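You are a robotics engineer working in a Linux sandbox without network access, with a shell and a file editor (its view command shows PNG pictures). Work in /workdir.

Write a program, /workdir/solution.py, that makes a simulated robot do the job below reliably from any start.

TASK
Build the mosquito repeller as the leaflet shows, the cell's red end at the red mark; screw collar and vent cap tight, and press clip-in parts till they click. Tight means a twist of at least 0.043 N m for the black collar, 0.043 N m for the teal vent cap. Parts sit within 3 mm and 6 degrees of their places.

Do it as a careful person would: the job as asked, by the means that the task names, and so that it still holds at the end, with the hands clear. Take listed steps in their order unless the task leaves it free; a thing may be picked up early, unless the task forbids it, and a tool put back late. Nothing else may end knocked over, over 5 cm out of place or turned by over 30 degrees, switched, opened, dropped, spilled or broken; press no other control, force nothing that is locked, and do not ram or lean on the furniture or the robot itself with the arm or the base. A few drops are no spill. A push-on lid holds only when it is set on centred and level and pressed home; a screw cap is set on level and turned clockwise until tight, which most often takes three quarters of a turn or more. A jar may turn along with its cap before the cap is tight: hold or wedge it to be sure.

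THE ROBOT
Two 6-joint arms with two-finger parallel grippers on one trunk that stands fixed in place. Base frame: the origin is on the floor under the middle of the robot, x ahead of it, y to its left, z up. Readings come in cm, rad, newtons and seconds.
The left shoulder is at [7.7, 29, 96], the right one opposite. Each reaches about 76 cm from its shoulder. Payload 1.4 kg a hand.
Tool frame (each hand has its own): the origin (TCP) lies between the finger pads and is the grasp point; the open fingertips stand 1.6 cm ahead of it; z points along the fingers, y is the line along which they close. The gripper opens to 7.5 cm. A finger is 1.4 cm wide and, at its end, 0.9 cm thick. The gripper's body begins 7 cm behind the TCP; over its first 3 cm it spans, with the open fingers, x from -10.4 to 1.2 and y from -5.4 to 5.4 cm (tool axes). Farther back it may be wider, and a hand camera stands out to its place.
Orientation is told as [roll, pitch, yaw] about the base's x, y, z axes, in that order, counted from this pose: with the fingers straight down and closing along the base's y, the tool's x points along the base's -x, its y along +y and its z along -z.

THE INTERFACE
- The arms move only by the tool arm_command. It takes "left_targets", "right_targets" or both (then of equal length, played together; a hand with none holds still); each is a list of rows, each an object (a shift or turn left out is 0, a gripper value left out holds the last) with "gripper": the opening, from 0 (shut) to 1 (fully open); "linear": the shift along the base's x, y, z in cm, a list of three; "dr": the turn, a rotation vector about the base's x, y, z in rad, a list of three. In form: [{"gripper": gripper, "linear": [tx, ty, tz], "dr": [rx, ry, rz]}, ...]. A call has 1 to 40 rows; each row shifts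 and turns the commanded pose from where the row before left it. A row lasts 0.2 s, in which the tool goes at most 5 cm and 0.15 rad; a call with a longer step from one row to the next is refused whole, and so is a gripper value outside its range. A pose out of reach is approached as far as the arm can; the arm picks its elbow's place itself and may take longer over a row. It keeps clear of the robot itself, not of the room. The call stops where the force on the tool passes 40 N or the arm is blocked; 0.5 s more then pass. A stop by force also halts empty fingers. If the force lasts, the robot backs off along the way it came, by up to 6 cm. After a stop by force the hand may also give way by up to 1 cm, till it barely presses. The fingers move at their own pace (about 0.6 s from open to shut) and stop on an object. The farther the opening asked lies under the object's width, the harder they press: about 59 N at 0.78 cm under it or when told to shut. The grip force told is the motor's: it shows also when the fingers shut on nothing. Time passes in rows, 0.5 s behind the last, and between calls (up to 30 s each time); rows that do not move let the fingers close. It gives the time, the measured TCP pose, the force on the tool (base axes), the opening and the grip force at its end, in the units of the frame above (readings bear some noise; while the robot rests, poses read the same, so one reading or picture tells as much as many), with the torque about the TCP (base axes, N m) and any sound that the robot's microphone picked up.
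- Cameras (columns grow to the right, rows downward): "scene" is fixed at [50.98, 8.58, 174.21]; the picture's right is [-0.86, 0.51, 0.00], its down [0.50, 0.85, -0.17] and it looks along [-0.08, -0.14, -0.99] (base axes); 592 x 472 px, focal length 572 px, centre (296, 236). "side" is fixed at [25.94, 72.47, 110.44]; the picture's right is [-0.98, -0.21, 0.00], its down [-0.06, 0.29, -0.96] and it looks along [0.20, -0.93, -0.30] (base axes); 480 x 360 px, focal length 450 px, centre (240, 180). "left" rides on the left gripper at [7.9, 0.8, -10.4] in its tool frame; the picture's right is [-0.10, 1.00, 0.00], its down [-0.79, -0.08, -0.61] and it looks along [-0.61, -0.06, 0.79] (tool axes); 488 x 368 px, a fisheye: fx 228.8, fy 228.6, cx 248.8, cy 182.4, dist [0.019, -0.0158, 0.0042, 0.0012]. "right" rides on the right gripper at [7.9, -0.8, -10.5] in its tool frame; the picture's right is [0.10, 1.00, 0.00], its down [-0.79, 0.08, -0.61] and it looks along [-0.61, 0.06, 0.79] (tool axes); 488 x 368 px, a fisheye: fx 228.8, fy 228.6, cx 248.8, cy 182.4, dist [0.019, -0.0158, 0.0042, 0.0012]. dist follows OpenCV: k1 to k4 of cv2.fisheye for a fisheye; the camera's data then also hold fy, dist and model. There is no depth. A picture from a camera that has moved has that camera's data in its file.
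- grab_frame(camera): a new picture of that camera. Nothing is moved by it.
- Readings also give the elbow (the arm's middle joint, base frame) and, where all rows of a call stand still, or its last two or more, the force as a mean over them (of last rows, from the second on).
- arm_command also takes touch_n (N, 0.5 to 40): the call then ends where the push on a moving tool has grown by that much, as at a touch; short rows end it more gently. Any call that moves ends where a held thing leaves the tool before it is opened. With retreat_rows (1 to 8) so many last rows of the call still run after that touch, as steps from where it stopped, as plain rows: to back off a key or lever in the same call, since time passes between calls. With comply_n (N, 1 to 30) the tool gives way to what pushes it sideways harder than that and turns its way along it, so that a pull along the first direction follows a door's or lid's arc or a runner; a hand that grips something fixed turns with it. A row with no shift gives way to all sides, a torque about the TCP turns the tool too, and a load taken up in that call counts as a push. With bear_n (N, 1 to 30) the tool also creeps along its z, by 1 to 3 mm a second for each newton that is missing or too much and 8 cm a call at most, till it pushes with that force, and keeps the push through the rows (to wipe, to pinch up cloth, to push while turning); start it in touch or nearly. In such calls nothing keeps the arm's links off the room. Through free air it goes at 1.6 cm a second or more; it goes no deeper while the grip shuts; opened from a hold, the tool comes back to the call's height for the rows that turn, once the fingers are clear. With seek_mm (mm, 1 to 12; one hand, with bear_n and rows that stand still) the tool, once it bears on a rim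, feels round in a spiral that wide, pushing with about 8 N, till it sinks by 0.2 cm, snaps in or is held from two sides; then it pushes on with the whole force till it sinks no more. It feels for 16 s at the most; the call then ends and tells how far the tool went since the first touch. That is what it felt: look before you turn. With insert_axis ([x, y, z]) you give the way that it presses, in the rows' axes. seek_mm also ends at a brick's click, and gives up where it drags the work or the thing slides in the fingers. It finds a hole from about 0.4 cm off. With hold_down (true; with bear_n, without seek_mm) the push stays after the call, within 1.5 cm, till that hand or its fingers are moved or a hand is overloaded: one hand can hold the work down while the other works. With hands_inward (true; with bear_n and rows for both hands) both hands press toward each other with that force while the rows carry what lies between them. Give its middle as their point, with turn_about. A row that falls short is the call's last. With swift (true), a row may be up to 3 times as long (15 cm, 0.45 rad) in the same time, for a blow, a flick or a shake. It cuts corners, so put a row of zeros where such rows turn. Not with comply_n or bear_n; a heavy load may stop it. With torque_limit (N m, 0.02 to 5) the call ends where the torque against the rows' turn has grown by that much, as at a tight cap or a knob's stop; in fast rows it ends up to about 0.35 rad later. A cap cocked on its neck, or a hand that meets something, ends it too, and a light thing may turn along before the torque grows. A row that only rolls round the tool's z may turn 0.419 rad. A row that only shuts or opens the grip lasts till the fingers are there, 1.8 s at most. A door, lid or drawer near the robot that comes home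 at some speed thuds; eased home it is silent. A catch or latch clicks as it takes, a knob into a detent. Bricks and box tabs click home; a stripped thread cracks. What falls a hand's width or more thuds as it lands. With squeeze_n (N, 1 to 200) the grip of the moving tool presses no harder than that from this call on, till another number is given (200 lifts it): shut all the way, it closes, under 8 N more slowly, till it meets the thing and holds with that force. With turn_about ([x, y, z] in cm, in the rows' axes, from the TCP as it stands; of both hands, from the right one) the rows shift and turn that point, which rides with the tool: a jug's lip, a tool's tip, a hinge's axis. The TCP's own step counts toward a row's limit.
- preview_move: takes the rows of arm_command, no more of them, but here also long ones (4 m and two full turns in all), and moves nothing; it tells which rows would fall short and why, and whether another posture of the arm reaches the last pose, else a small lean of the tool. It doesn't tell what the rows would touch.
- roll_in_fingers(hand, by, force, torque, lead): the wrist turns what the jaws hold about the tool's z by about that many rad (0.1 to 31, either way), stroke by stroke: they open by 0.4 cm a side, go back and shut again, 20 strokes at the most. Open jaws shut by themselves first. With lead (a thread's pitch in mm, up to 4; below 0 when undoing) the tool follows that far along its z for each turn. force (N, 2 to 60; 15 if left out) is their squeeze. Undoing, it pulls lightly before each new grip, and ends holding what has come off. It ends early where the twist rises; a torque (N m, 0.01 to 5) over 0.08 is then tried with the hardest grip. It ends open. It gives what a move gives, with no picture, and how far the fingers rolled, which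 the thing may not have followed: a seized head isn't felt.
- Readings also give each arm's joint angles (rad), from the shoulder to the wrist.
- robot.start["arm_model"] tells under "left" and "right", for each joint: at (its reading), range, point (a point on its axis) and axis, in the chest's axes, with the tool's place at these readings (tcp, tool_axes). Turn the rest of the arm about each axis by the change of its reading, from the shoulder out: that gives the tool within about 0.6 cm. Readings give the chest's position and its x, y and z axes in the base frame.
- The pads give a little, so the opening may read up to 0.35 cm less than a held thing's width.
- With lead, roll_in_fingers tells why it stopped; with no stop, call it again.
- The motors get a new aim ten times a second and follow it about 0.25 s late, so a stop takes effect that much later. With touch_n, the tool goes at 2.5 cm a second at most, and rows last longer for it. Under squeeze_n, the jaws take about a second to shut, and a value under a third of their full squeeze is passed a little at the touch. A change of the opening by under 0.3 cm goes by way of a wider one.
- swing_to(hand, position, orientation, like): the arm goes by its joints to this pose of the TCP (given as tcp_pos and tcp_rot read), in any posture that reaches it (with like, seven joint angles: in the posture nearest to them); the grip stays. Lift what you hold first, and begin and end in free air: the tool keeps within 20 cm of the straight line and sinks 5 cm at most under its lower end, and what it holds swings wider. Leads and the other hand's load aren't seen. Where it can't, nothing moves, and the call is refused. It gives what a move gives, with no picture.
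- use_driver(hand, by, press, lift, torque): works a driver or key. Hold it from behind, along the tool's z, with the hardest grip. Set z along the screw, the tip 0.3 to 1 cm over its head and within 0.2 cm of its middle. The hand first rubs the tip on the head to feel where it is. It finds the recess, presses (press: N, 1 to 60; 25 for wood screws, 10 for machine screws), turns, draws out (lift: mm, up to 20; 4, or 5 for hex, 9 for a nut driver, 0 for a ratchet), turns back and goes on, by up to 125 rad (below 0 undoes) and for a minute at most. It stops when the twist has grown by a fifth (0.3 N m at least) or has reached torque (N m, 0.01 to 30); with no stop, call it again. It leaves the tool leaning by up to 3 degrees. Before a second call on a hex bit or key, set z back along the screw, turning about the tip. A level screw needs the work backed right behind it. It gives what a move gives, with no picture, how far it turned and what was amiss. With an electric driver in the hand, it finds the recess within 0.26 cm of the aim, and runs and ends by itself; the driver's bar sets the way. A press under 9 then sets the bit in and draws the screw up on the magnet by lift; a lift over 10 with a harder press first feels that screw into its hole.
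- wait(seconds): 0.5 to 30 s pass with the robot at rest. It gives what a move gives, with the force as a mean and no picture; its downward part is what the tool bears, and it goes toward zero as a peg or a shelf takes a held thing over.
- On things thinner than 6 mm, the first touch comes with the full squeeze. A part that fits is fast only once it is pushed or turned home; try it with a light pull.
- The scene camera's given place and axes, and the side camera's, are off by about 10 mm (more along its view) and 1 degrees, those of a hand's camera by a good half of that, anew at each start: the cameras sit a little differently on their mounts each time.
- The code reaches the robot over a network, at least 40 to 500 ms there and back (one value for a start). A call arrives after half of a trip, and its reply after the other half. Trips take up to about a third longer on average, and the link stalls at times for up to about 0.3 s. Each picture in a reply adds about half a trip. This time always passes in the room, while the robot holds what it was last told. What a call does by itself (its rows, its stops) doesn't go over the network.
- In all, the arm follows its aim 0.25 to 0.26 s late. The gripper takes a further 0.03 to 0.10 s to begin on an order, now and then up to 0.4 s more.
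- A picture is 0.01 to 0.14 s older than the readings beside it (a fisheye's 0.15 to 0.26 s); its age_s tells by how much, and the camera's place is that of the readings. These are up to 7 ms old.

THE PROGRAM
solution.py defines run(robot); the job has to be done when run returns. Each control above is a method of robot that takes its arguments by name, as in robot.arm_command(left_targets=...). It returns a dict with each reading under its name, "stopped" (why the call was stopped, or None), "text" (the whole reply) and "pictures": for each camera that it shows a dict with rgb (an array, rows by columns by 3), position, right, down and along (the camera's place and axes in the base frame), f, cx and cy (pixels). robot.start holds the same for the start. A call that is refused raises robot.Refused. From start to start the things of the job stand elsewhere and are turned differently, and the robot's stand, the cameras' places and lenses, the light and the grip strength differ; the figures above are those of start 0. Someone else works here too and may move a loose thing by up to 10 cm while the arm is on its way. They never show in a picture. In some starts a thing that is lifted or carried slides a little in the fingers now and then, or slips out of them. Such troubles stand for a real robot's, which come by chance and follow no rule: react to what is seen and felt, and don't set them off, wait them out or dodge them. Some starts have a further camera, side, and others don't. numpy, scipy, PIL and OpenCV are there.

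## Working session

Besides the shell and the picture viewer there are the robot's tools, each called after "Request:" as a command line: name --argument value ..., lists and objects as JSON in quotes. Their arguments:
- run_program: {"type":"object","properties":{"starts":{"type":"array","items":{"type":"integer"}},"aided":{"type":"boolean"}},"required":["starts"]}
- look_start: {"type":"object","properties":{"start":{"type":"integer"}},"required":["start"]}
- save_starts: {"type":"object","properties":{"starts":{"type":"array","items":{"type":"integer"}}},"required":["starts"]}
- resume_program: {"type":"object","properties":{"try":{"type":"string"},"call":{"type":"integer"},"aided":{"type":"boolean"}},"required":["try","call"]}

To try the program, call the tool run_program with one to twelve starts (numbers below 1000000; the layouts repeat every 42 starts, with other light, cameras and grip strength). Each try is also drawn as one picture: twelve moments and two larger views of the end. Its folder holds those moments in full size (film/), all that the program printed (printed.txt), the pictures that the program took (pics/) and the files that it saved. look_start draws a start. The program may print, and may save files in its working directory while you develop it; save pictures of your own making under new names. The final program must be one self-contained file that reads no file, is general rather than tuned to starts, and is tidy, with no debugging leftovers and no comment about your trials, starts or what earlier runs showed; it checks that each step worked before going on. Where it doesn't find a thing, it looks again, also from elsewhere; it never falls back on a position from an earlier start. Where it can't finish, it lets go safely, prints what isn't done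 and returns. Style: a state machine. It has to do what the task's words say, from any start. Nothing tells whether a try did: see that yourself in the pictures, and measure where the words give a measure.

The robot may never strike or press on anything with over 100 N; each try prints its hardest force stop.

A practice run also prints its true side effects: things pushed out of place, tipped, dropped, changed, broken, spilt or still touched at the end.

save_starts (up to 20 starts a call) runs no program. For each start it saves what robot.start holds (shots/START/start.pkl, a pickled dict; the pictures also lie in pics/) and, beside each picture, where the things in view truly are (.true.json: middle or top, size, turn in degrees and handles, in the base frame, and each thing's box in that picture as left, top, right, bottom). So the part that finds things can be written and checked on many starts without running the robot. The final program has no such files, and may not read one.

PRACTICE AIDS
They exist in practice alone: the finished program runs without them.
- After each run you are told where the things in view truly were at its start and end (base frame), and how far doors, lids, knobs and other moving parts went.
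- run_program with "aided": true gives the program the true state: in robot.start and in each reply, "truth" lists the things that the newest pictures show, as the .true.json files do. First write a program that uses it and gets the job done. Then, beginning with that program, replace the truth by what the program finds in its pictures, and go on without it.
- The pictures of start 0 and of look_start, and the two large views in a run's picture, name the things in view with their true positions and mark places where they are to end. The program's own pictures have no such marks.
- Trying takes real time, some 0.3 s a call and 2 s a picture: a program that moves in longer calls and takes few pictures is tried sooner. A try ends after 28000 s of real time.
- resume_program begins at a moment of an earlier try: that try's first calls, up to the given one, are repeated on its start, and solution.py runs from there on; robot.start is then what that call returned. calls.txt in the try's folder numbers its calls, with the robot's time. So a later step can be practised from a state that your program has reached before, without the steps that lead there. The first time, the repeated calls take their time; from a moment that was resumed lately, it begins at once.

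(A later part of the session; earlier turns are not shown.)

```bash
cd /workdir; cat src/k_job.py
```

```text
# ---------------------------------------------------------------- the job

MOST_TROUBLES, MOST_GRIPS, MOST_MISSES = 12, 16, 14     # for each part
SQUEEZE, PRESSES = 40, (8, 14, 21, 28)                  # N
TIGHT = 0.043                                           # N m
SLIPPING_TWIST = 3.7 * TIGHT                            # the fingers slip on a screwed part at about this twist
FINGER_FRICTION = 0.73
SINK_PER_RAD = 0.05


class Job:
    """The state machine. Each state is a method that returns the next state."""

    def __init__(self, robot):
        self.bench, self.refusal = Bench(robot), robot.Refused
        self.todo, self.leg, self.foot_slides = list(STEPS), None, 0
        self.begin_part()

    def begin_part(self):
        self.troubles, self.grips, self.shunned = 0, 0, []
        self.turn, self.ledges, self.misses, self.pressed = 0, [], [], []
        self.engaged, self.screwed, self.stiff_strokes = False, 0.0, 0
        self.bench.sounds.clear()
        self.heard_before = 0

    def run(self):
        state = self.survey
        while state:
            state = self.step(state)

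    def step(self, state):
        try:
            return state()
        except (Trouble, self.refusal, np.linalg.LinAlgError) as trouble:
            print(trouble)
            self.troubles += 1
            if state == self.finish:
                return None
            return self.recover if self.troubles < MOST_TROUBLES + 4 else self.finish

    @property
    def name(self):
        return self.todo[0]

    @property
    def part(self):
        return PARTS[self.name]

    @property
    def hand(self):
        return self.leg.hand

    @property
    def holding(self):
        return bool(self.leg and self.hand.held)

    @property
    def tip(self):
        """The point of the held part that has to find its way in (tool frame)."""
        return self.hand.held.middle if self.name == "cell" else self.hand.held.T[:3, 3]

    @property
    def clicked(self):
        return self.part.fixing == CLIP and self.bench.sounds[self.heard_before:][-1:] == ["snap"]

    @property
    def open_clips(self):
        """How many clips are open, going by what has been heard since this part was begun."""
        return (self.part.fixing == CLIP) + self.bench.sounds.count("pop") - self.bench.sounds.count("snap")

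    @property
    def carrier(self):
        return self.bench.things[self.part.carrier]

    @property
    def seat(self):
        return seat_poses(self.name, self.carrier)[self.turn]

    def over_seat(self, height):
        """The tool pose that holds the part this far above its seat."""
        return shifted(self.seat, height * EZ) @ inverse(self.hand.held.T)

    def offset(self):
        """Where the tip is from its place at home, in the carrier's axes."""
        return (apply(self.hand.tool, self.tip) - apply(self.over_seat(0), self.tip)) @ self.carrier.T[:3, :3]

    def widest_opening(self, T, relief):
        openings = np.minimum(self.leg.width + np.array([2.4, 1.6, 1.1, 0.7, 0.5]), Arm.OPEN)
        return next((opening for opening in openings if relief.close_room(T, self.leg.width, opening + 0.3) > 0), openings[-1])

    def goal_costs(self, goals, relief):
        """How badly each of some poses suits the part as it is held."""
        tools = goals @ inverse(self.hand.held.T)
        joints, reach = self.hand.cal.solve(tools)
        reach = np.minimum(reach, self.hand.cal.solve(shifted(tools, 3 * EZ))[1])
        room = relief.close_room(tools, self.leg.width, self.leg.width + 1.0)
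        cost = 10 * np.maximum(0.3 - reach, 0) + 100 * (reach < 0.02) + 5 * np.maximum(0.2 - room, 0)
        return cost + 4 * tools[:, 2, 1] ** 2 + 2 * (1 + tools[:, 2, 2]) + 0.3 * np.abs(joints[:, 5])

    def hover(self, hand, T, opening=None, name=None):
        """Goes above a tool pose and makes sure that everything around it is still in its place."""
        relief = self.bench.relief()
        self.bench.use(hand)
        hand.travel(hand.clear_above(T, relief, opening or hand.width), relief, opening)
        self.bench.check_around(self.bench.look(hand, name), T[:3, 3], name)

    def withdraw(self, hand):
        hand.slide(hand.clear_above(hand.tool, self.bench.relief(), hand.width))

    def close_on(self, name):
        """Takes the leg's grip on a part and returns the part's pose in the tool frame."""
        bench, hand, leg, thing = self.bench, self.hand, self.leg, self.bench.things[name]
        planned = squared_up(name, thing.T)

        def grasp(back=0.0):
            T = aligned(name, thing.T, planned) @ leg.grip
            return shifted(T, back * unit(EZ - T[2, 1] * T[:3, 1]))

        self.hover(hand, grasp(2), self.widest_opening(grasp(), bench.relief(*{name} - {"foot"})), name)
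        self.shunned.append((hand, grasp()))
        if abs(grasp()[2, 1]) > 0.1:
            hand.slide(grasp(2))
        hand.slide(grasp(0.5))
        bench.look(hand, name)
        hand.settle(grasp(), FINGERTIP * EZ, within=0.07, tilt=0.025)
        before = inverse(hand.tool) @ thing.T
        hand.grip(0, squeeze_n=SQUEEZE)
        if not (0.5 * leg.width if leg.goals is None else leg.width - 0.37) < hand.width < leg.width + 0.2:
            raise Trouble(f"the fingers missed the {PARTS[name].title}")
        self.shunned.pop()
        return before

    # States: finding and picking up.

    def survey(self):
        self.bench.survey()
        return self.locate

    def locate(self):
        bench = self.bench
        if self.troubles >= MOST_TROUBLES or self.grips > MOST_GRIPS:
            return self.put_aside if self.holding else self.finish
        bench.find_lost(0.3 * self.troubles, needed=("foot", self.name))
        for name in ("foot", self.name):
            if name in bench.lost:
                raise Trouble(f"the {PARTS[name].title} is nowhere to be seen")
        if self.holding:
            return self.approach if self.leg.final else self.put_aside
        if bench.things[self.name].base:
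            return self.check
        if "refill" in self.todo and self.foot_slides < 3:
            self.leg = better_place(bench)
            if self.leg:
                return self.slide_foot
        bench.inspect(self.name, bench.things[self.name].middle, 2, 19, 0.3 * self.troubles)
        if self.name in bench.lost:
            raise Trouble(f"the {self.part.title} is not where it was")
        return self.plan

    def slide_foot(self):
        bench, hand, foot = self.bench, self.hand, self.bench.things["foot"]
        self.foot_slides += 1
        shift = self.leg.goals[:3, 3] - foot.T[:3, 3]
        held = self.close_on("foot")
        hand.slide(shifted(hand.tool, shift), 0.6, free=False)
        hand.relax()
        foot.T = shifted(foot.T, (hand.tool @ held - foot.T)[:3, 3] * [1, 1, 0])
        foot.cov = RESTING
        hand.open_to(hand.opening)
        self.withdraw(hand)
        bench.inspect("foot", foot.middle, 2, 25)
        return self.locate

    def plan(self):
        self.grips += 1
        name, bench, shunned = self.name, self.bench, self.shunned
        self.leg = (Planner(name, bench).first_leg(shunned) or Planner(name, bench, bold=True).first_leg(shunned)
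                    or freeing_leg(name, bench, shunned))
        if not self.leg:
            raise Trouble(f"no grip takes the {self.part.title} to its place")
        return self.pick

    def pick(self):
        hand, leg = self.hand, self.leg
        before = self.close_on(self.name)
        hand.take(self.name, before if leg.goals is None else gripped(self.name, before))
        del self.bench.things[self.name]
        hand.slide(shifted(hand.tool, 2 * EZ), 0.6)
        if leg.goals is None:
            return self.put_aside
        return self.approach if leg.final else self.set_down

    def put_aside(self):
        """Picks free spots for the held part, so that it can be gripped anew. A freed part keeps its attitude."""
        planner, T = Planner(self.name, self.bench), self.hand.tool @ self.hand.held.T
        for rests in (planner.steady_rests(), [T[:3, :3]])[self.leg.goals is None:]:
            stops = planner.stops(rests, T[:3, 3])[0]
            goals = (stops[norm(stops[:, :2, 3] - T[:2, 3], axis=1) > 3, None] @ like_turns(self.name)).reshape(-1, 4, 4)
            if len(goals) and self.goal_costs(goals, planner.relief).min() < 5:
                break
        if not len(goals):
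            raise Trouble(f"there is no free spot for the {self.part.title}")
        self.leg.goals, self.leg.final = goals, False
        return self.set_down

    def set_down(self):
        bench, hand, relief, shape = self.bench, self.hand, self.bench.relief(), SHAPES[self.name]
        goals, closing = self.leg.goals, hand.held.T[1, :3]
        middles, levels = goals[:, :3] @ [*shape.middle, 1], (goals[:, 2, :3] @ shape.corners.T).min(1) + goals[:, 2, 3]
        tilted = np.array([laid(shape, goals[:, :3, :3] @ rotation(slack * closing), middles, levels) for slack in (0, -SLACK, SLACK)])
        costs = np.array([self.goal_costs(poses, relief) + 0.7 * (k > 0) for k, poses in enumerate(tilted)])
        slack, k = np.unravel_index(costs.argmin(), costs.shape)
        self.hover(hand, tilted[slack, k] @ inverse(hand.held.T))
        tool = tilted[slack, k] @ inverse(hand.held.T)
        hand.slide(shifted(tool, 0.4 * EZ))
        hand.settle(tool, FINGERTIP * EZ, within=0.3, tilt=0.03, above=(0.1, 0.55))
        hand.dip((hand.tool - tool)[2, 3] + 0.25, FINGERTIP * EZ)
        hand.relax()
        drift = (apply(hand.tool, hand.held.middle) - middles[k]) * [1, 1, 0]
        bench.place(Thing(self.name, shifted(goals[k], drift), RESTING, level=True))
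        hand.open_to(self.widest_opening(hand.tool, relief))
        self.withdraw(hand)
        return self.locate

    # States: fitting.

    def approach(self):
        self.turn = self.goal_costs(shifted(seat_poses(self.name, self.carrier), self.part.spare * EZ), self.bench.relief()).argmin()
        self.hover(self.hand, self.over_seat(0), name=self.part.carrier)
        self.ledges, self.misses, self.heard_before = list(self.part.ledges), [], len(self.bench.sounds)
        return self.align

    def align(self):
        """Lines the part up just above the next rim, where the hole is likeliest to be."""
        bench, hand, ledge = self.bench, self.hand, self.ledges[0]
        aside = self.carrier.T[:3, :3] @ likeliest_hole(self.misses, self.part.play)
        if self.goal_costs(shifted(self.seat, self.part.spare * EZ)[None], bench.relief())[0] > 5:
            print(f"the {self.part.title} sits badly in the fingers")
            return self.put_aside
        if self.offset()[2] > ledge + 1.0:
            hand.slide(self.over_seat(ledge + 0.5), 0.6)
        for k in range(3):
            if k or not self.misses:
                bench.look(hand, self.part.carrier)
            if hand.settle(shifted(self.over_seat(ledge), aside), self.tip, within=0.045, above=(0.18, 0.7),
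                           tilt=0.008 + 0.04 / hand.held.shape.radius, free=ledge == self.part.ledges[0]) < 0.35:
                break
        return self.insert

    def insert(self):
        """Dips the part past the next rim, and looks how far it has got."""
        hand, part, ledge = self.hand, self.part, self.ledges[0]
        last = len(self.ledges) == 1
        self.engaged = part.fixing == SCREW and last
        hand.dip(self.offset()[2] - ledge + part.throat + 0.35, self.tip)
        hand.relax()
        if self.clicked:
            return self.release
        self.bench.look(hand, part.carrier)
        height = self.offset()[2]
        if self.engaged:
            return self.screw
        if part.fixing == CLIP and last:
            return self.press if height < ledge - 0.12 else self.caught
        if height > ledge - part.throat:
            return self.caught
        if last:
            return self.sink
        self.ledges, self.misses = self.ledges[1:], []
        return self.align if height > self.ledges[0] else self.insert

    def caught(self):
        """The part has come down on the rim. The height of that touch tells how it is really held."""
        before = self.offset()
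        rise = self.ledges[0] - 0.03 - before[2]
        self.hand.touched(self.tip, rise * (0.8 if rise < 0 else 0.3 if self.misses else 0.6))
        self.misses = [miss + self.offset() - before for miss in (*self.misses, before)]
        if len(self.misses) > MOST_MISSES:
            self.leg.final = self.name == "wick" and self.troubles % 3 < 2
            raise Trouble(f"the {self.part.title} does not find its way in")
        return self.align

    def sink(self):
        """Lowers a loose part to the bottom."""
        hand, spare = self.hand, self.part.spare
        if self.offset()[2] > spare + 0.4:
            hand.slide(self.over_seat(spare + 0.2), 0.4, free=False)
        hand.push(4, self.tip)
        hand.relax()
        self.bench.look(hand, self.part.carrier)
        if self.offset()[2] > self.ledges[0] - self.part.throat:
            return self.caught
        self.engaged = True
        return self.release

    def press_until(self, done, hand, point):
        for force in PRESSES:
            if not done():
                hand.push(force, point)
        hand.relax()

    def press(self):
        self.press_until(lambda: "snap" in self.bench.sounds[self.heard_before:], self.hand, self.tip)
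        if "snap" in self.bench.sounds[self.heard_before:]:
            return self.release
        self.bench.look(self.hand, self.part.carrier)
        return self.release if self.offset()[2] < 0.1 else self.caught

    def turned(self, angle, height):
        """The tool pose after a clockwise turn about the seat's axis."""
        R, axis = about(2, -angle), self.seat[:3, 3]
        return pose(R, axis - R @ axis) @ self.over_seat(height)

    def stroke_ends(self):
        """How far the hand can turn back and on about the seat's axis."""
        angles = np.arange(-40, 41) / 10
        tools = self.turned(angles, 0.1)
        room = self.bench.relief().close_room(tools, self.leg.width, self.leg.width + 1.0, tight=True)
        blocked = angles[(self.hand.cal.solve(tools)[1] < 0.07) | (room < min(room[40], 0) - 0.1)]
        first, last = blocked[blocked < 0].max(initial=-4) + 0.1, blocked[blocked > 0].min(initial=4) - 0.1
        if last - first < 0.7:
            raise Trouble(f"there is no room to turn the {self.part.title}")
        return first, last

    def arc(self, end, sink=0.0, **options):
        """Turns the hand about the seat's axis to an angle, sinking by so much for each rad."""
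        hand, roll = self.hand, self.hand.u[5]
        turns = np.linspace(0, end - self.angle, int(abs(end - self.angle) / 0.12) + 2)[1:]
        try:
            hand.follow([hand.cal.joints_for(self.turned(self.angle + turn, max(self.height - sink * turn, 0))) for turn in turns], **options)
        finally:
            turn = roll - hand.u[5]
            self.angle, self.height = self.angle + turn, max(self.height - sink * turn, 0)

    def screw(self):
        self.angle, self.height = 0.0, np.clip(self.offset()[2] - 0.15, 0, self.part.ledges[-1])
        self.range, self.screwed, self.stiff_strokes = self.stroke_ends(), 0.0, 0
        return self.stroke if self.range[1] > 0.6 else self.wind_back

    def stroke(self):
        """Turns the part on, with a grip so light that the fingers slip once it is well past tight."""
        hand, start, stiff = self.hand, self.angle, False
        hand.grip(0, squeeze_n=100 * SLIPPING_TWIST / (FINGER_FRICTION * self.leg.width))
        if abs(hand.width - self.leg.width) > 0.3:
            raise Trouble(f"the {self.part.title} is not between the fingers")
        end = min(self.range[1], start + 0.7) if self.stiff_strokes else self.range[1]
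        try:
            for angle in np.linspace(start, end, int((end - start) / 1.5) + 2)[1:]:
                if not stiff:
                    self.arc(angle, SINK_PER_RAD, free=False, ease=False, torque_limit=1.5 * TIGHT)
                    stiff = hand.twist > SLIPPING_TWIST
        except Stopped as stop:
            stiff = "torque" in str(stop)
        self.screwed += self.angle - start + 0.1
        self.stiff_strokes = self.stiff_strokes + 1 if stiff else 0
        return self.release if self.stiff_strokes >= 3 or self.screwed > 25 else self.wind_back

    def wind_back(self):
        """Lets go, and centres the hand for the next stroke."""
        hand = self.hand
        hand.relax()
        hand.grip(self.leg.width + 0.9)
        if self.range[1] - self.angle < 1:
            self.arc(max(self.range[0], self.angle - 2) if self.stiff_strokes else self.range[0])
        hand.settle(self.turned(self.angle, self.height), hand.held.middle, within=0.08, tilt=0.03, above=(-0.15, 0.15))
        return self.stroke

    def release(self):
        bench, hand, self.engaged = self.bench, self.hand, False
        hand.relax()
        base, opening = self.carrier.base or self.carrier, self.widest_opening(hand.tool, bench.relief())
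        bench.place(Thing(self.name, inverse(base.T) @ self.seat, base=base))
        self.leg.grip, self.pressed = inverse(squared_up(self.name, self.seat)) @ self.over_seat(0.1), []
        hand.open_to(opening)
        self.withdraw(hand)
        return self.check

    def seen_home(self, views):
        seen, rise = self.bench.measure(self.name, views)
        return seen.rating > (SURE if len(views) == 1 else 0.6) and rise < 0.25, seen.rating > FOUND and rise < 1.5

    def check(self):
        """A clip-in part is home if it has clicked; any other must be seen in its place."""
        bench, part = self.bench, self.part
        if self.open_clips > 0 and self.to_press():
            return self.press_home
        home = near = part.fixing == CLIP and self.open_clips <= 0
        if not home and not self.pressed:
            home, near = self.seen_home([bench.look(self.hand, self.name)])
        if not home:
            bench.views = []
            bench.look_around(bench.things[self.name].middle, 18, 0.3 * self.troubles, self.name)
            home, near = self.seen_home(bench.views) if bench.views else (False, False)
        if home and (part.fixing != SCREW or self.stiff_strokes):
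            if self.open_clips > 0:
                print("a clip has not been heard to click")
            self.todo.pop(0)
            self.begin_part()
            return self.locate if self.todo else self.finish
        print(f"the {part.title} is not home yet")
        self.troubles += 1
        if self.troubles >= MOST_TROUBLES:
            return self.finish
        if part.fixing == SCREW and near:
            return self.grip_again
        bench.lose(self.name)
        return self.locate

    def to_press(self):
        """The fitted parts whose clips may be open, and that have not been pressed yet."""
        fitted = [name for name in reversed(STEPS) if name in self.bench.things and self.bench.things[name].base]
        on_top = [name for name in fitted if STEPS.index(name) > STEPS.index("button")][:1]
        names = [name for name in (*on_top, "button", "lens", "cover") if name in fitted and (PARTS[name].fixing == CLIP or name == "cap")]
        return [name for name in names if name not in self.pressed and (name == self.name or "pop" in self.bench.sounds)]

    def press_home(self):
        """Presses on top of a fitted part with the fingertips."""
        name, point = self.to_press()[0], FINGERTIP * EZ
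        self.pressed.append(name)
        leg = pressing_leg(name, self.bench)
        if leg:
            hand, before = leg.hand, self.open_clips
            self.hover(hand, shifted(self.bench.things[name].T @ leg.grip, 0.5 * EZ), leg.width, name)
            tool = shifted(self.bench.things[name].T @ leg.grip, 0.2 * EZ)
            hand.slide(shifted(tool, 0.8 * EZ))
            hand.settle(tool, point, within=0.08, tilt=0.04, above=(0.5, 1.0))
            hand.dip(1.1, point)
            self.press_until(lambda: self.open_clips < before, hand, point)
            self.withdraw(hand)
        return self.check

    def grip_again(self):
        """Goes back to a part that sits on its thread, where it must not be lifted."""
        self.close_on(self.name)
        self.hand.take(self.name, inverse(self.hand.tool) @ self.seat)
        del self.bench.things[self.name]
        self.engaged = True
        return self.screw

    # States: when something went wrong, and at the end.

    def recover(self):
        for hand in self.bench.hands:
            if hand.held and hand.emptied and not self.engaged:
                self.bench.lost[self.name], hand.held = apply(hand.tool, hand.held.middle), None
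            if hand.held and (self.engaged or self.leg.final and self.clicked):
                return self.release
            if not hand.held and hand.width < hand.opening - 0.3:
                hand.open_to(hand.opening)
            self.withdraw(hand)
        return self.locate

    def finish(self):
        if self.todo:
            print("Not done:", ", ".join(PARTS[name].title for name in self.todo))
        relief = self.bench.relief()
        if self.holding:
            hand = self.hand
            hand.slide(shifted(hand.tool, -max(relief.wide_room(hand.tool, hand.width, hand.load_points) - 0.2, 0) * EZ))
            hand.open_to(self.leg.width + 1)
        for hand in self.bench.hands:
            hand.park(relief)


def run(robot):
    Job(robot).run()
```

```bash
cd /workdir; cat src/a_geometry.py src/b_arm.py src/g_parts.py
```

```text
"""Builds the mosquito repeller.

Lengths are in cm and angles in rad; a pose is a 4 x 4 matrix in the base frame.
The hand cameras locate themselves and the parts by fitting edge models, a planner picks
grips (standing parts up or passing them between the hands where needed), and a state
machine takes the parts through the leaflet's steps, checking each before the next.
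"""
from copy import copy
from dataclasses import dataclass
from itertools import product

import cv2
import numpy as np
from scipy.spatial.transform import Rotation

cv2.setNumThreads(1)

# ---------------------------------------------------------------- geometry

EX, EY, EZ = np.eye(3)
DOWN = np.diag([-1.0, 1.0, -1.0])
TABLE = 75.0
QUARTER = np.pi / 2
norm = np.linalg.norm


def dot(a, b):
    return a[..., 0] * b[..., 0] + a[..., 1] * b[..., 1] + a[..., 2] * b[..., 2]


def unit(v):
    v = np.asarray(v, float)
    return v / (np.sqrt(np.einsum("...i,...i", v, v))[..., None] + 1e-12)


def cross(a, b):
    return np.stack([a[..., i] * b[..., j] - a[..., j] * b[..., i] for i, j in ((1, 2), (2, 0), (0, 1))], -1)


def rotation(vector):
    return cv2.Rodrigues(np.asarray(vector, float))[0]


def rotation_vector(R):
    return Rotation.from_matrix(R).as_rotvec()


def about(axis, angle):
    """Rotation matrices about a coordinate axis (0, 1, 2), for any array of angles."""
    angle = np.asarray(angle, float)
    i, j = (axis + 1) % 3, (axis + 2) % 3
    R = np.zeros(angle.shape + (3, 3))
    R[..., axis, axis] = 1
    R[..., i, i] = R[..., j, j] = np.cos(angle)
    R[..., j, i] = np.sin(angle)
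    R[..., i, j] = -np.sin(angle)
    return R


def pose(R=np.eye(3), t=(0, 0, 0)):
    R, t = np.asarray(R, float), np.asarray(t, float)
    T = np.zeros(np.broadcast_shapes(R.shape[:-2], t.shape[:-1]) + (4, 4))
    T[..., :3, :3], T[..., :3, 3], T[..., 3, 3] = R, t, 1
    return T


def inverse(T):
    R = np.swapaxes(T[..., :3, :3], -1, -2)
    return pose(R, -(R @ T[..., :3, 3:])[..., 0])


def apply(T, X):
    return np.asarray(X, float) @ T[:3, :3].T + T[:3, 3]


def shifted(T, d):
    T = T.copy()
    T[..., :3, 3] += d
    return T


def nudged(T, d):
    """T shifted by d[:3] and turned about its own origin by d[3:]."""
    return pose(rotation(d[3:]) @ T[:3, :3], T[:3, 3] + d[:3])


def gap(A, B):
    """The nudge that takes B to A."""
    return np.r_[A[:3, 3] - B[:3, 3], rotation_vector(A[:3, :3] @ B[:3, :3].T)]


def turn_onto(a, b):
    """The shortest rotation that takes direction a to direction b."""
    axis = cross(a, b)
    if norm(axis) < 1e-6:
        axis = cross(a, EX if abs(a[0]) < 0.9 else EY) * 1e-6
    return rotation(unit(axis * 1e6) * np.arctan2(norm(cross(a, b)), a @ b))


def angle_between(a, b):
    return np.arccos(np.clip(dot(a, b), -1, 1))


def wrap(angle, period=2 * np.pi):
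    return (angle + period / 2) % period - period / 2


def lever(offset):
    """Turns a nudge about one point into the same motion about a point offset from it."""
    L = np.eye(6)
    L[:3, 3:] = cross(np.eye(3), np.asarray(offset, float)).T
    return L


def spread(*sigmas):
    return np.diag(np.square(sigmas).astype(float))


class Trouble(Exception):
    """A step did not work out; the state machine decides what to try next."""


# ---------------------------------------------------------------- the arms

class Chain:
    """Closed-form kinematics. Joints: azimuth, shoulder, elbow, wrist pitch, wrist lean, roll."""

    REAL = [0, 1, 3, 4, 5, 6]
    ZERO = np.array([0, 0, 1, 1, 1, 0]) * np.pi / 2
    LEAST_ELBOW = -1.05

    def __init__(self, model, chest):
        point = np.array(model["point"])[self.REAL] + chest
        axis = np.array(model["axis"])[self.REAL]
        mirror = np.sign(axis[0, 2])
        self.sign = np.array([mirror, 1, 1, 1, -mirror, -mirror])
        u = self.joints(model["at"])
        self.low, self.high = np.sort(self.joints(np.array(model["range"]).T), axis=0)
        self.low[2] = max(self.low[2], self.LEAST_ELBOW)
        self.base = point[0] * [1, 1, 0]
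        wrist = point[5] + axis[5] * ((point[4] - point[5]) @ axis[5])
        links = np.diff([self.base, point[1], point[2], point[3], wrist], axis=0) @ about(2, u[0])
        pitches = np.r_[0, np.cumsum(u[1:4])]
        self.links = np.array([about(1, -a) @ v * [1, 0, 1] for a, v in zip(pitches, links)])
        self.hand = np.array(model["tool_axes"]) @ (model["tcp"] + chest - wrist) * [1, 0, 1]

    def joints(self, reading):
        return (np.asarray(reading)[..., self.REAL] - self.ZERO) * self.sign

    def frames(self, u):
        yaw = about(2, u[..., 0])
        pitches = np.cumsum(u[..., 1:4], -1)
        turns = [yaw] + [yaw @ about(1, pitches[..., k]) for k in range(3)]
        points = [self.base + 0 * yaw[..., 0]]
        for R, link in zip(turns, self.links):
            points.append(points[-1] + R @ link)
        R = turns[3] @ about(0, u[..., 4]) @ about(2, u[..., 5]) @ DOWN
        axes = [yaw[..., 2]] + [yaw[..., 1]] * 3 + [turns[3][..., 0], -R[..., 2]]
        return pose(R, points[-1] + R @ self.hand), points + points[-1:], axes

    def forward(self, u):
        return self.frames(np.asarray(u))[0]

    def jacobian(self, u, at=None):
        T, points, axes = self.frames(u)
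        axes = np.array(axes)
        at = T[:3, 3] if at is None else at
        return np.vstack([cross(axes, at - np.array(points)).T, axes.T])

    def solve(self, T):
        """Joints for tool poses, and how far they stay inside their limits (negative: no)."""
        R = T[..., :3, :3]
        wrist = T[..., :3, 3] - R @ self.hand - self.base
        yaw = np.arctan2(wrist[..., 1], wrist[..., 0])
        M = about(2, -yaw) @ R @ DOWN
        lean = -np.arcsin(np.clip(M[..., 1, 2], -1, 1))
        pitch = np.arctan2(M[..., 0, 2], M[..., 2, 2])
        roll = np.arctan2(M[..., 1, 0], M[..., 1, 1])
        last = about(1, pitch) @ self.links[3] + self.links[0]
        r = np.hypot(wrist[..., 0], wrist[..., 1]) - last[..., 0]
        z = wrist[..., 2] - last[..., 2]
        d, (a, b) = np.hypot(r, z), norm(self.links[1:3], axis=1)
        bends = np.arctan2(self.links[1:3, 0], self.links[1:3, 2])
        inner = lambda a, b: np.arccos(np.clip((a * a + d * d - b * b) / (2 * a * d), -1, 1))
        upper = np.arctan2(r, z) - inner(a, b) - bends[0]
        fore = np.arctan2(r, z) + inner(b, a) - bends[1]
        u = np.stack([yaw, upper, fore - upper, pitch - fore, lean, roll], -1)
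        return u, np.minimum(u - self.low, self.high - u).min(-1)


class Calibration:
    """Kalman filter on how the true arm differs from its readings.

    State: joint offsets, play, sag under weight, a shift of the base, and a local
    remainder that is forgotten as the arm moves on.
    """

    PLAY = np.array([0.003, 0.001, 0.001, 0.002, 0.003, 0.0045])
    LOCAL = np.array([0.003, 0.003, 0.004, 0.005, 0.004, 0.005])

    def __init__(self, chain):
        self.chain = chain
        self.x = np.r_[np.zeros(6), self.PLAY, np.zeros(12)]
        self.P = spread(*[0.03] * 6, *[0.0012] * 6, *[0.015] * 3, 2.5, 2.5, 0.5, *self.LOCAL)
        self.side = np.zeros(6)

    def follow(self, step):
        self.side = np.clip(self.side + step / (self.PLAY + 0.001), -1, 1)
        keep = np.exp(-np.abs(step[:5]).sum() / 0.8 - abs(step[5]) / 2)
        scale = np.r_[np.ones(18), [keep] * 6]
        self.x *= scale
        self.P *= np.outer(scale, scale)
        self.P[18:, 18:] += spread(*self.LOCAL) * (1 - keep ** 2) + 0.0002 ** 2 * np.eye(6)

    def terms(self, u, side=None):
        """The matrix that takes the state to joint errors."""
        T, points, axes = self.chain.frames(u)
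        sag = np.zeros((6, 3))
        weight = 0.7 * points[4] + 0.3 * T[:3, 3]
        for k in range(3):
            sag[k + 1, k] = cross(weight - points[k + 1], -EZ) @ axes[k + 1] / 30
        side = self.side if side is None else side
        return np.hstack([np.eye(6), -np.diag(side), sag, np.zeros((6, 3)), np.eye(6)])

    def true_pose(self, u, side=None):
        return shifted(self.chain.forward(u + self.terms(u, side) @ self.x), self.x[15:18])

    def sensitivity(self, u, at):
        F = self.chain.jacobian(u, at) @ self.terms(u)
        F[:3, 15:18] = np.eye(3)
        return F

    def joints_for(self, T, side=None):
        """The readings at which the tool truly has pose T."""
        u, _ = self.chain.solve(shifted(T, -self.x[15:18]))
        return u - self.terms(u - self.terms(u, side) @ self.x, side) @ self.x

    def solve(self, T):
        """Approximate readings and margins to the limits for many true poses."""
        u, _ = self.chain.solve(shifted(T, -self.x[15:18]))
        u = u - self.x[:6]
        return u, np.minimum(u - self.chain.low, self.chain.high - u).min(-1)

    def learn(self, F, prior, change, posterior):
        gain = self.P @ F.T @ np.linalg.inv(prior)
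        self.x += gain @ change
        self.P -= gain @ (prior - posterior) @ gain.T


class Stopped(Trouble):
    """The robot has cut a move short."""


class Arm:
    """Moves one arm in joint space, leading each joint by its friction."""

    OPEN = 7.5
    LEVER = np.array([40, 35, 35, 24, 17, 6.0])
    FRICTION = np.array([6.4, 2.7, 14.5, 11.7, 11, 10.8]) / 1000
    FRICTION_PER_REACH = np.array([0, 0.52, 0, 0, 0, 0]) / 1000
    SAG = np.array([0, -3, -3, 0, 0, 0]) / 1000
    PULSES = (0.5, 1, 0.4, 1, 0.4, 1, 0.3, 0)
    STIFFNESS = np.array([80, 80, 80, 10, 10, 10.0])
    SHOULDER = np.eye(6)[1]

    def __init__(self, robot, name, sounds):
        self.robot, self.name, self.sounds = robot, name, sounds
        self.chain = Chain(robot.start["arm_model"][name], np.array(robot.start["chest position"]))
        self.cal = Calibration(self.chain)
        self.trim, self.u = np.zeros((2, 6)), None
        self.read(robot.start)
        self.aim = self.u.copy()
        self.commanded = self.chain.forward(self.aim)

    def read(self, reply):
        self.reading = list(reply[self.name + "_joint angles"])
        u = self.chain.joints(self.reading)
        told = pose(Rotation.from_euler("xyz", reply[self.name + "_tcp_rot"]).as_matrix() @ DOWN, reply[self.name + "_tcp_pos"])
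        weights = np.repeat([0.08, 1.3], 3)
        J = weights[:, None] * self.chain.jacobian(u)
        u += np.linalg.solve(J.T @ J + np.eye(6), J.T @ (weights * gap(told, self.chain.forward(u))))
        if self.u is not None:
            self.cal.follow(u - self.u)
        self.u, self.width = u, reply[self.name + "_gripper_width"]
        self.twist = reply[self.name + "_ft_torque"][2]
        for line in reply["text"].splitlines():
            if line.startswith("heard:"):
                self.sounds += line[6:].replace(",", " ").split()

    @property
    def tool(self):
        return self.cal.true_pose(self.u)

    def send(self, aims, opening=None, **options):
        """Runs one row for each joint aim, adding rows wherever a step would be too long."""
        rows, last = [], self.commanded
        for aim in aims:
            aim = np.clip(aim, self.chain.low - [0, 0, 0.2, 0, 0, 0] + 0.005, self.chain.high - 0.005)
            d = gap(self.chain.forward(aim), last)
            n = int(max(norm(d[:3]) / 4.9, norm(d[3:]) / 0.147)) + 1
            rows += [d / n] * n
            last, self.aim = nudged(last, d), aim
        while rows:
            batch, rows = rows[:40], rows[40:]
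            targets = [{"linear": d[:3].tolist(), "dr": d[3:].tolist()} for d in batch]
            if opening is not None:
                targets[0]["gripper"] = float(np.clip(opening / self.OPEN, 0, 1))
            reply = self.robot.arm_command(**{self.name + "_targets": targets}, **options)
            self.read(reply)
            if reply["stopped"] or "out of reach" in reply["text"]:
                self.resync()
                raise Stopped(f"the {self.name} arm did not get through: {reply['stopped'] or 'out of reach'}")
        self.commanded = last

    def resync(self):
        """A stop shifts the commanded pose; this sets it to where the arm stands."""
        self.aim = self.u.copy()
        self.commanded = T = self.chain.forward(self.aim)
        try:
            self.read(self.robot.swing_to(hand=self.name, position=T[:3, 3].tolist(), like=self.reading,
                                          orientation=Rotation.from_matrix(T[:3, :3] @ DOWN).as_euler("xyz").tolist()))
        except self.robot.Refused:
            pass

    def led(self, u, heading):
        """The aim at which the joints slide to u (heading 1 or -1) or rest there (0)."""
        points = self.chain.frames(u)[1]
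        friction = self.FRICTION + self.FRICTION_PER_REACH * norm((points[4] - points[1])[:2])
        return u + self.SAG + self.trim.mean(0) + heading * (friction + (self.trim[1] - self.trim[0]) / 2)

    def heading(self, step):
        return np.sign(step) * (np.abs(step) * self.LEVER > 0.012)

    def adapt(self, goal, heading):
        """A joint that fell short or went too far gets more or less lead the next time."""
        change = 0.2 * np.clip(goal - self.u, -0.006, 0.006)
        self.trim = np.clip(self.trim + change * np.array([heading < 0, heading > 0]), -0.004, 0.004)

    def follow(self, path, opening=None, free=True, ease=True, **options):
        """Passes through joint waypoints, one to a row; at the last it eases off or keeps up its pull."""
        headings = self.heading(np.diff([self.u, *path], axis=0))
        aims = [self.led(u, heading) for u, heading in zip(path, headings)]
        moved = np.abs(path[-1] - self.u) > 0.01
        self.send([*aims, aims[-1], *[aims[-1], self.led(path[-1], 0.3 * headings[-1])] * ease], opening, **options)
        self.adapt(path[-1], headings[-1] * moved * free)

    def nudge(self, step, free=True):
        """A small true step. Short pulses beyond the friction move a joint more evenly than a steady pull."""
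        side = np.clip(self.cal.side + step / (self.cal.PLAY + 0.001), -1, 1)
        step = step + 0.7 * (side - self.cal.side) * self.cal.x[6:12]
        heading = self.heading(step)
        goal = self.u + step * np.abs(heading)
        self.send([self.led(goal, share * heading) + 0.002 * share * heading for share in self.PULSES])
        self.adapt(goal, heading * free)

    def slopes(self, point):
        """How a point of the tool moves, and the tool turns, with each joint."""
        return self.chain.jacobian(self.u, apply(self.chain.forward(self.u), point))

    def settle(self, T, point, within, tilt, above=(-0.08, 0.08), free=True):
        """Servoes a point of the tool to a range of heights above its place in pose T, from where a dip leads there.

        The shoulder and the wrist do this alone unless the tool would end up askew. Returns how far the point went.
        """
        start, fine, wanted = apply(self.tool, point), [1, 3, 4, 5], [0, 1, 2, 5]
        for _ in range(5):
            J = self.slopes(point)
            miss = np.r_[apply(T, point) - apply(self.tool, point), gap(T, self.tool)[3:]]
            step, rise = np.zeros(6), self.SHOULDER / J[2, 1]
            step[fine] = np.linalg.solve(J[np.ix_(wanted, fine)], miss[wanted])
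            height, aside = -step[1] * J[2, 1], norm(J[:2, 3:] @ step[3:])
            if free and norm((miss - J @ step)[3:]) > tilt:
                step = np.linalg.solve(J, miss) + above[1] * rise if height > above[1] - 0.2 else (above[1] - height) * rise
            elif not above[0] < height < above[1]:
                step += np.mean(above) * rise
            elif aside > within or abs(step[5]) > 0.7 * tilt:
                step[1] = 0
            else:
                break
            self.nudge(step, free and height > above[0] - 0.1)
        return norm((apply(self.tool, point) - start)[:2])

    def dip(self, depth, point):
        """Sinks by the shoulder alone: on a slant, but along a line that friction can't bend."""
        step = -depth / self.slopes(point)[2, 1] * self.SHOULDER
        self.send([self.led(self.u + share * step, self.heading(step)) for share in (0.2, 0.4, 0.6, 0.8, 1, 1)])

    def push(self, force, point):
        """Bears down with a point of the tool (N)."""
        J = self.slopes(point)
        aim = self.led(self.u, self.heading(np.linalg.solve(J, -np.eye(6)[2])) * [0, 1, 1, 0, 0, 0])
        aim -= J[2] * force / 100 / self.STIFFNESS
        self.send([self.aim + share * (aim - self.aim) for share in (0.25, 0.5, 0.75, 1, 1, 1)])

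    def relax(self):
        self.send([self.led(self.u, 0)] * 2)

    def grip(self, opening, **options):
        self.send([self.aim], opening, **options)


# ---------------------------------------------------------------- the parts

UPRIGHT, LYING, INVERTED = about(1, [0, QUARTER, np.pi])
ROUND_RESTS = (UPRIGHT, LYING, INVERTED)
PLUG_RESTS = (*ROUND_RESTS, about(1, 1.16))
BOX_RESTS = (*ROUND_RESTS, about(0, QUARTER))
LOOSE, CLIP, SCREW = range(3)


@dataclass
class Part:
    title: str
    rests: tuple                # the attitudes in which it can lie on a flat surface, the usual one first
    turns: int = 0              # in how many turns about its z it fits; 0 for any
    hollow: tuple = None        # the middle of its hollow in the pad, and how deep it sits there
    widths: tuple = ()          # between the fingers, closing along its y and its x; one if it is round
    band: tuple = ()            # where along its z it can be gripped: from, best, to
    carrier: str = None         # the part that it is fitted to
    seat: np.ndarray = None     # its pose in the carrier's frame when it is home
    ledges: tuple = ()          # the heights above home at which it can catch on a rim, the highest first
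    play: tuple = (0.05, 0.05)  # how far off it can be, along the carrier's x and y, and still go in
    throat: float = 0.3         # how far below such a rim it must get to be surely in
    spare: float = 0.0          # how far above home the fingers may have to let go
    fixing: int = LOOSE
    straddle: float = 0.0       # how far the fingertips open to press on its top


PARTS = {
    "foot": Part("heater foot", (UPRIGHT,), turns=1),
    "shell": Part("heater shell", BOX_RESTS, turns=2, widths=(5.0, 5.6), band=(1.0, 4.8, 6.7),
                  carrier="foot", seat=pose(t=(SOCKET_X, 0, FOOT_TOP)), ledges=(2.1, 0.78), fixing=CLIP, straddle=3.2),
    "cap": Part("vent cap", ROUND_RESTS, widths=(4.88,), band=(0.1, 1.2, 2.3),
                carrier="shell", seat=pose(t=(0, 0, 6.83)), ledges=(0.57,), fixing=SCREW, straddle=1.5),
    "cover": Part("cell cover", (*ROUND_RESTS, about(1, 0.45)), turns=2, hollow=(-5.5, -11, 0.55),
                  widths=(np.inf, 2.7), band=(0.55, 1.25, 1.9),
                  carrier="foot", seat=pose(t=(BAY_X, 0, FOOT_TOP - 0.55)), ledges=(0.55,), fixing=CLIP),
    "refill": Part("refill", BOX_RESTS, turns=2, widths=(3.0, 3.6), band=(0.5, 2.8, 3.9),
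                   carrier="foot", seat=pose(t=(SOCKET_X, 0, 2.0)), ledges=(1.2,)),
    "cell": Part("heater cell", (LYING, UPRIGHT, INVERTED), hollow=(6, -11, 0.2), widths=(1.8,), band=(0, 3.2, 6.4),
                 carrier="foot", seat=pose(about(0, -QUARTER), (BAY_X, -3.2, 2.4)), ledges=(0.9,), play=(0.3, 0.055), spare=0.4),
    "ring": Part("heating ring", (UPRIGHT, about(0, 0.3), LYING, INVERTED), turns=2, hollow=(0, 1.8, 0.42),
                 widths=(2.84,), band=(0.45, 1.6, 2.2),
                 carrier="shell", seat=pose(t=(0, 0, 6.41)), ledges=(1.66, 0.42), fixing=CLIP, straddle=1.1),
    "collar": Part("collar", ROUND_RESTS, widths=(2.58,), band=(0.1, 1.2, 2.15),
                   carrier="refill", seat=pose(t=(0, 0, 4.28)), ledges=(1.92, 1.12), fixing=SCREW),
    "button": Part("button cap", PLUG_RESTS, hollow=(-7.5, 1.8, 0.6), widths=(1.72,), band=(0.62, 1.1, 1.6),
                   carrier="foot", seat=pose(t=(LAMP_X, -2, FOOT_TOP - 0.62)), ledges=(0.62,), fixing=CLIP),
    "lens": Part("lamp lens", PLUG_RESTS, hollow=(-7.5, -4.5, 0.6), widths=(1.22,), band=(0.62, 1.1, 1.6),
                 carrier="foot", seat=pose(t=(LAMP_X, 2, FOOT_TOP - 0.62)), ledges=(0.62,), fixing=CLIP),
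    "holder": Part("wick holder", PLUG_RESTS, hollow=(-7.5, 9.8, 0.6), widths=(1.66,), band=(0.6, 1.0, 1.4),
                   carrier="refill", seat=pose(t=(0, 0, 4.8)), ledges=(0.6,), fixing=CLIP),
    "wick": Part("wick", (UPRIGHT, LYING), hollow=(7.2, -4.5, 1.2), widths=(0.7,), band=(0, 7.4, 8.5),
                 carrier="refill", seat=pose(t=(0, 0, 0.4)), ledges=(6.1,), throat=0.6),
}
STEPS = ("cell", "cover", "lens", "button", "refill", "holder", "collar", "wick", "shell", "ring", "cap")
HOLLOWS = np.array([np.add(PARTS[name].hollow[:2], offset) for name, offsets in (
    ("cover", np.outer([-3.9, 3.9], EY[:2])), ("cell", np.outer([-2.7, -1, 1, 2.7], EX[:2])), ("ring", np.outer([-1, 1], EY[:2])),
    ("button", [0]), ("lens", [0]), ("holder", [0]), ("wick", [0])) for offset in offsets])
```

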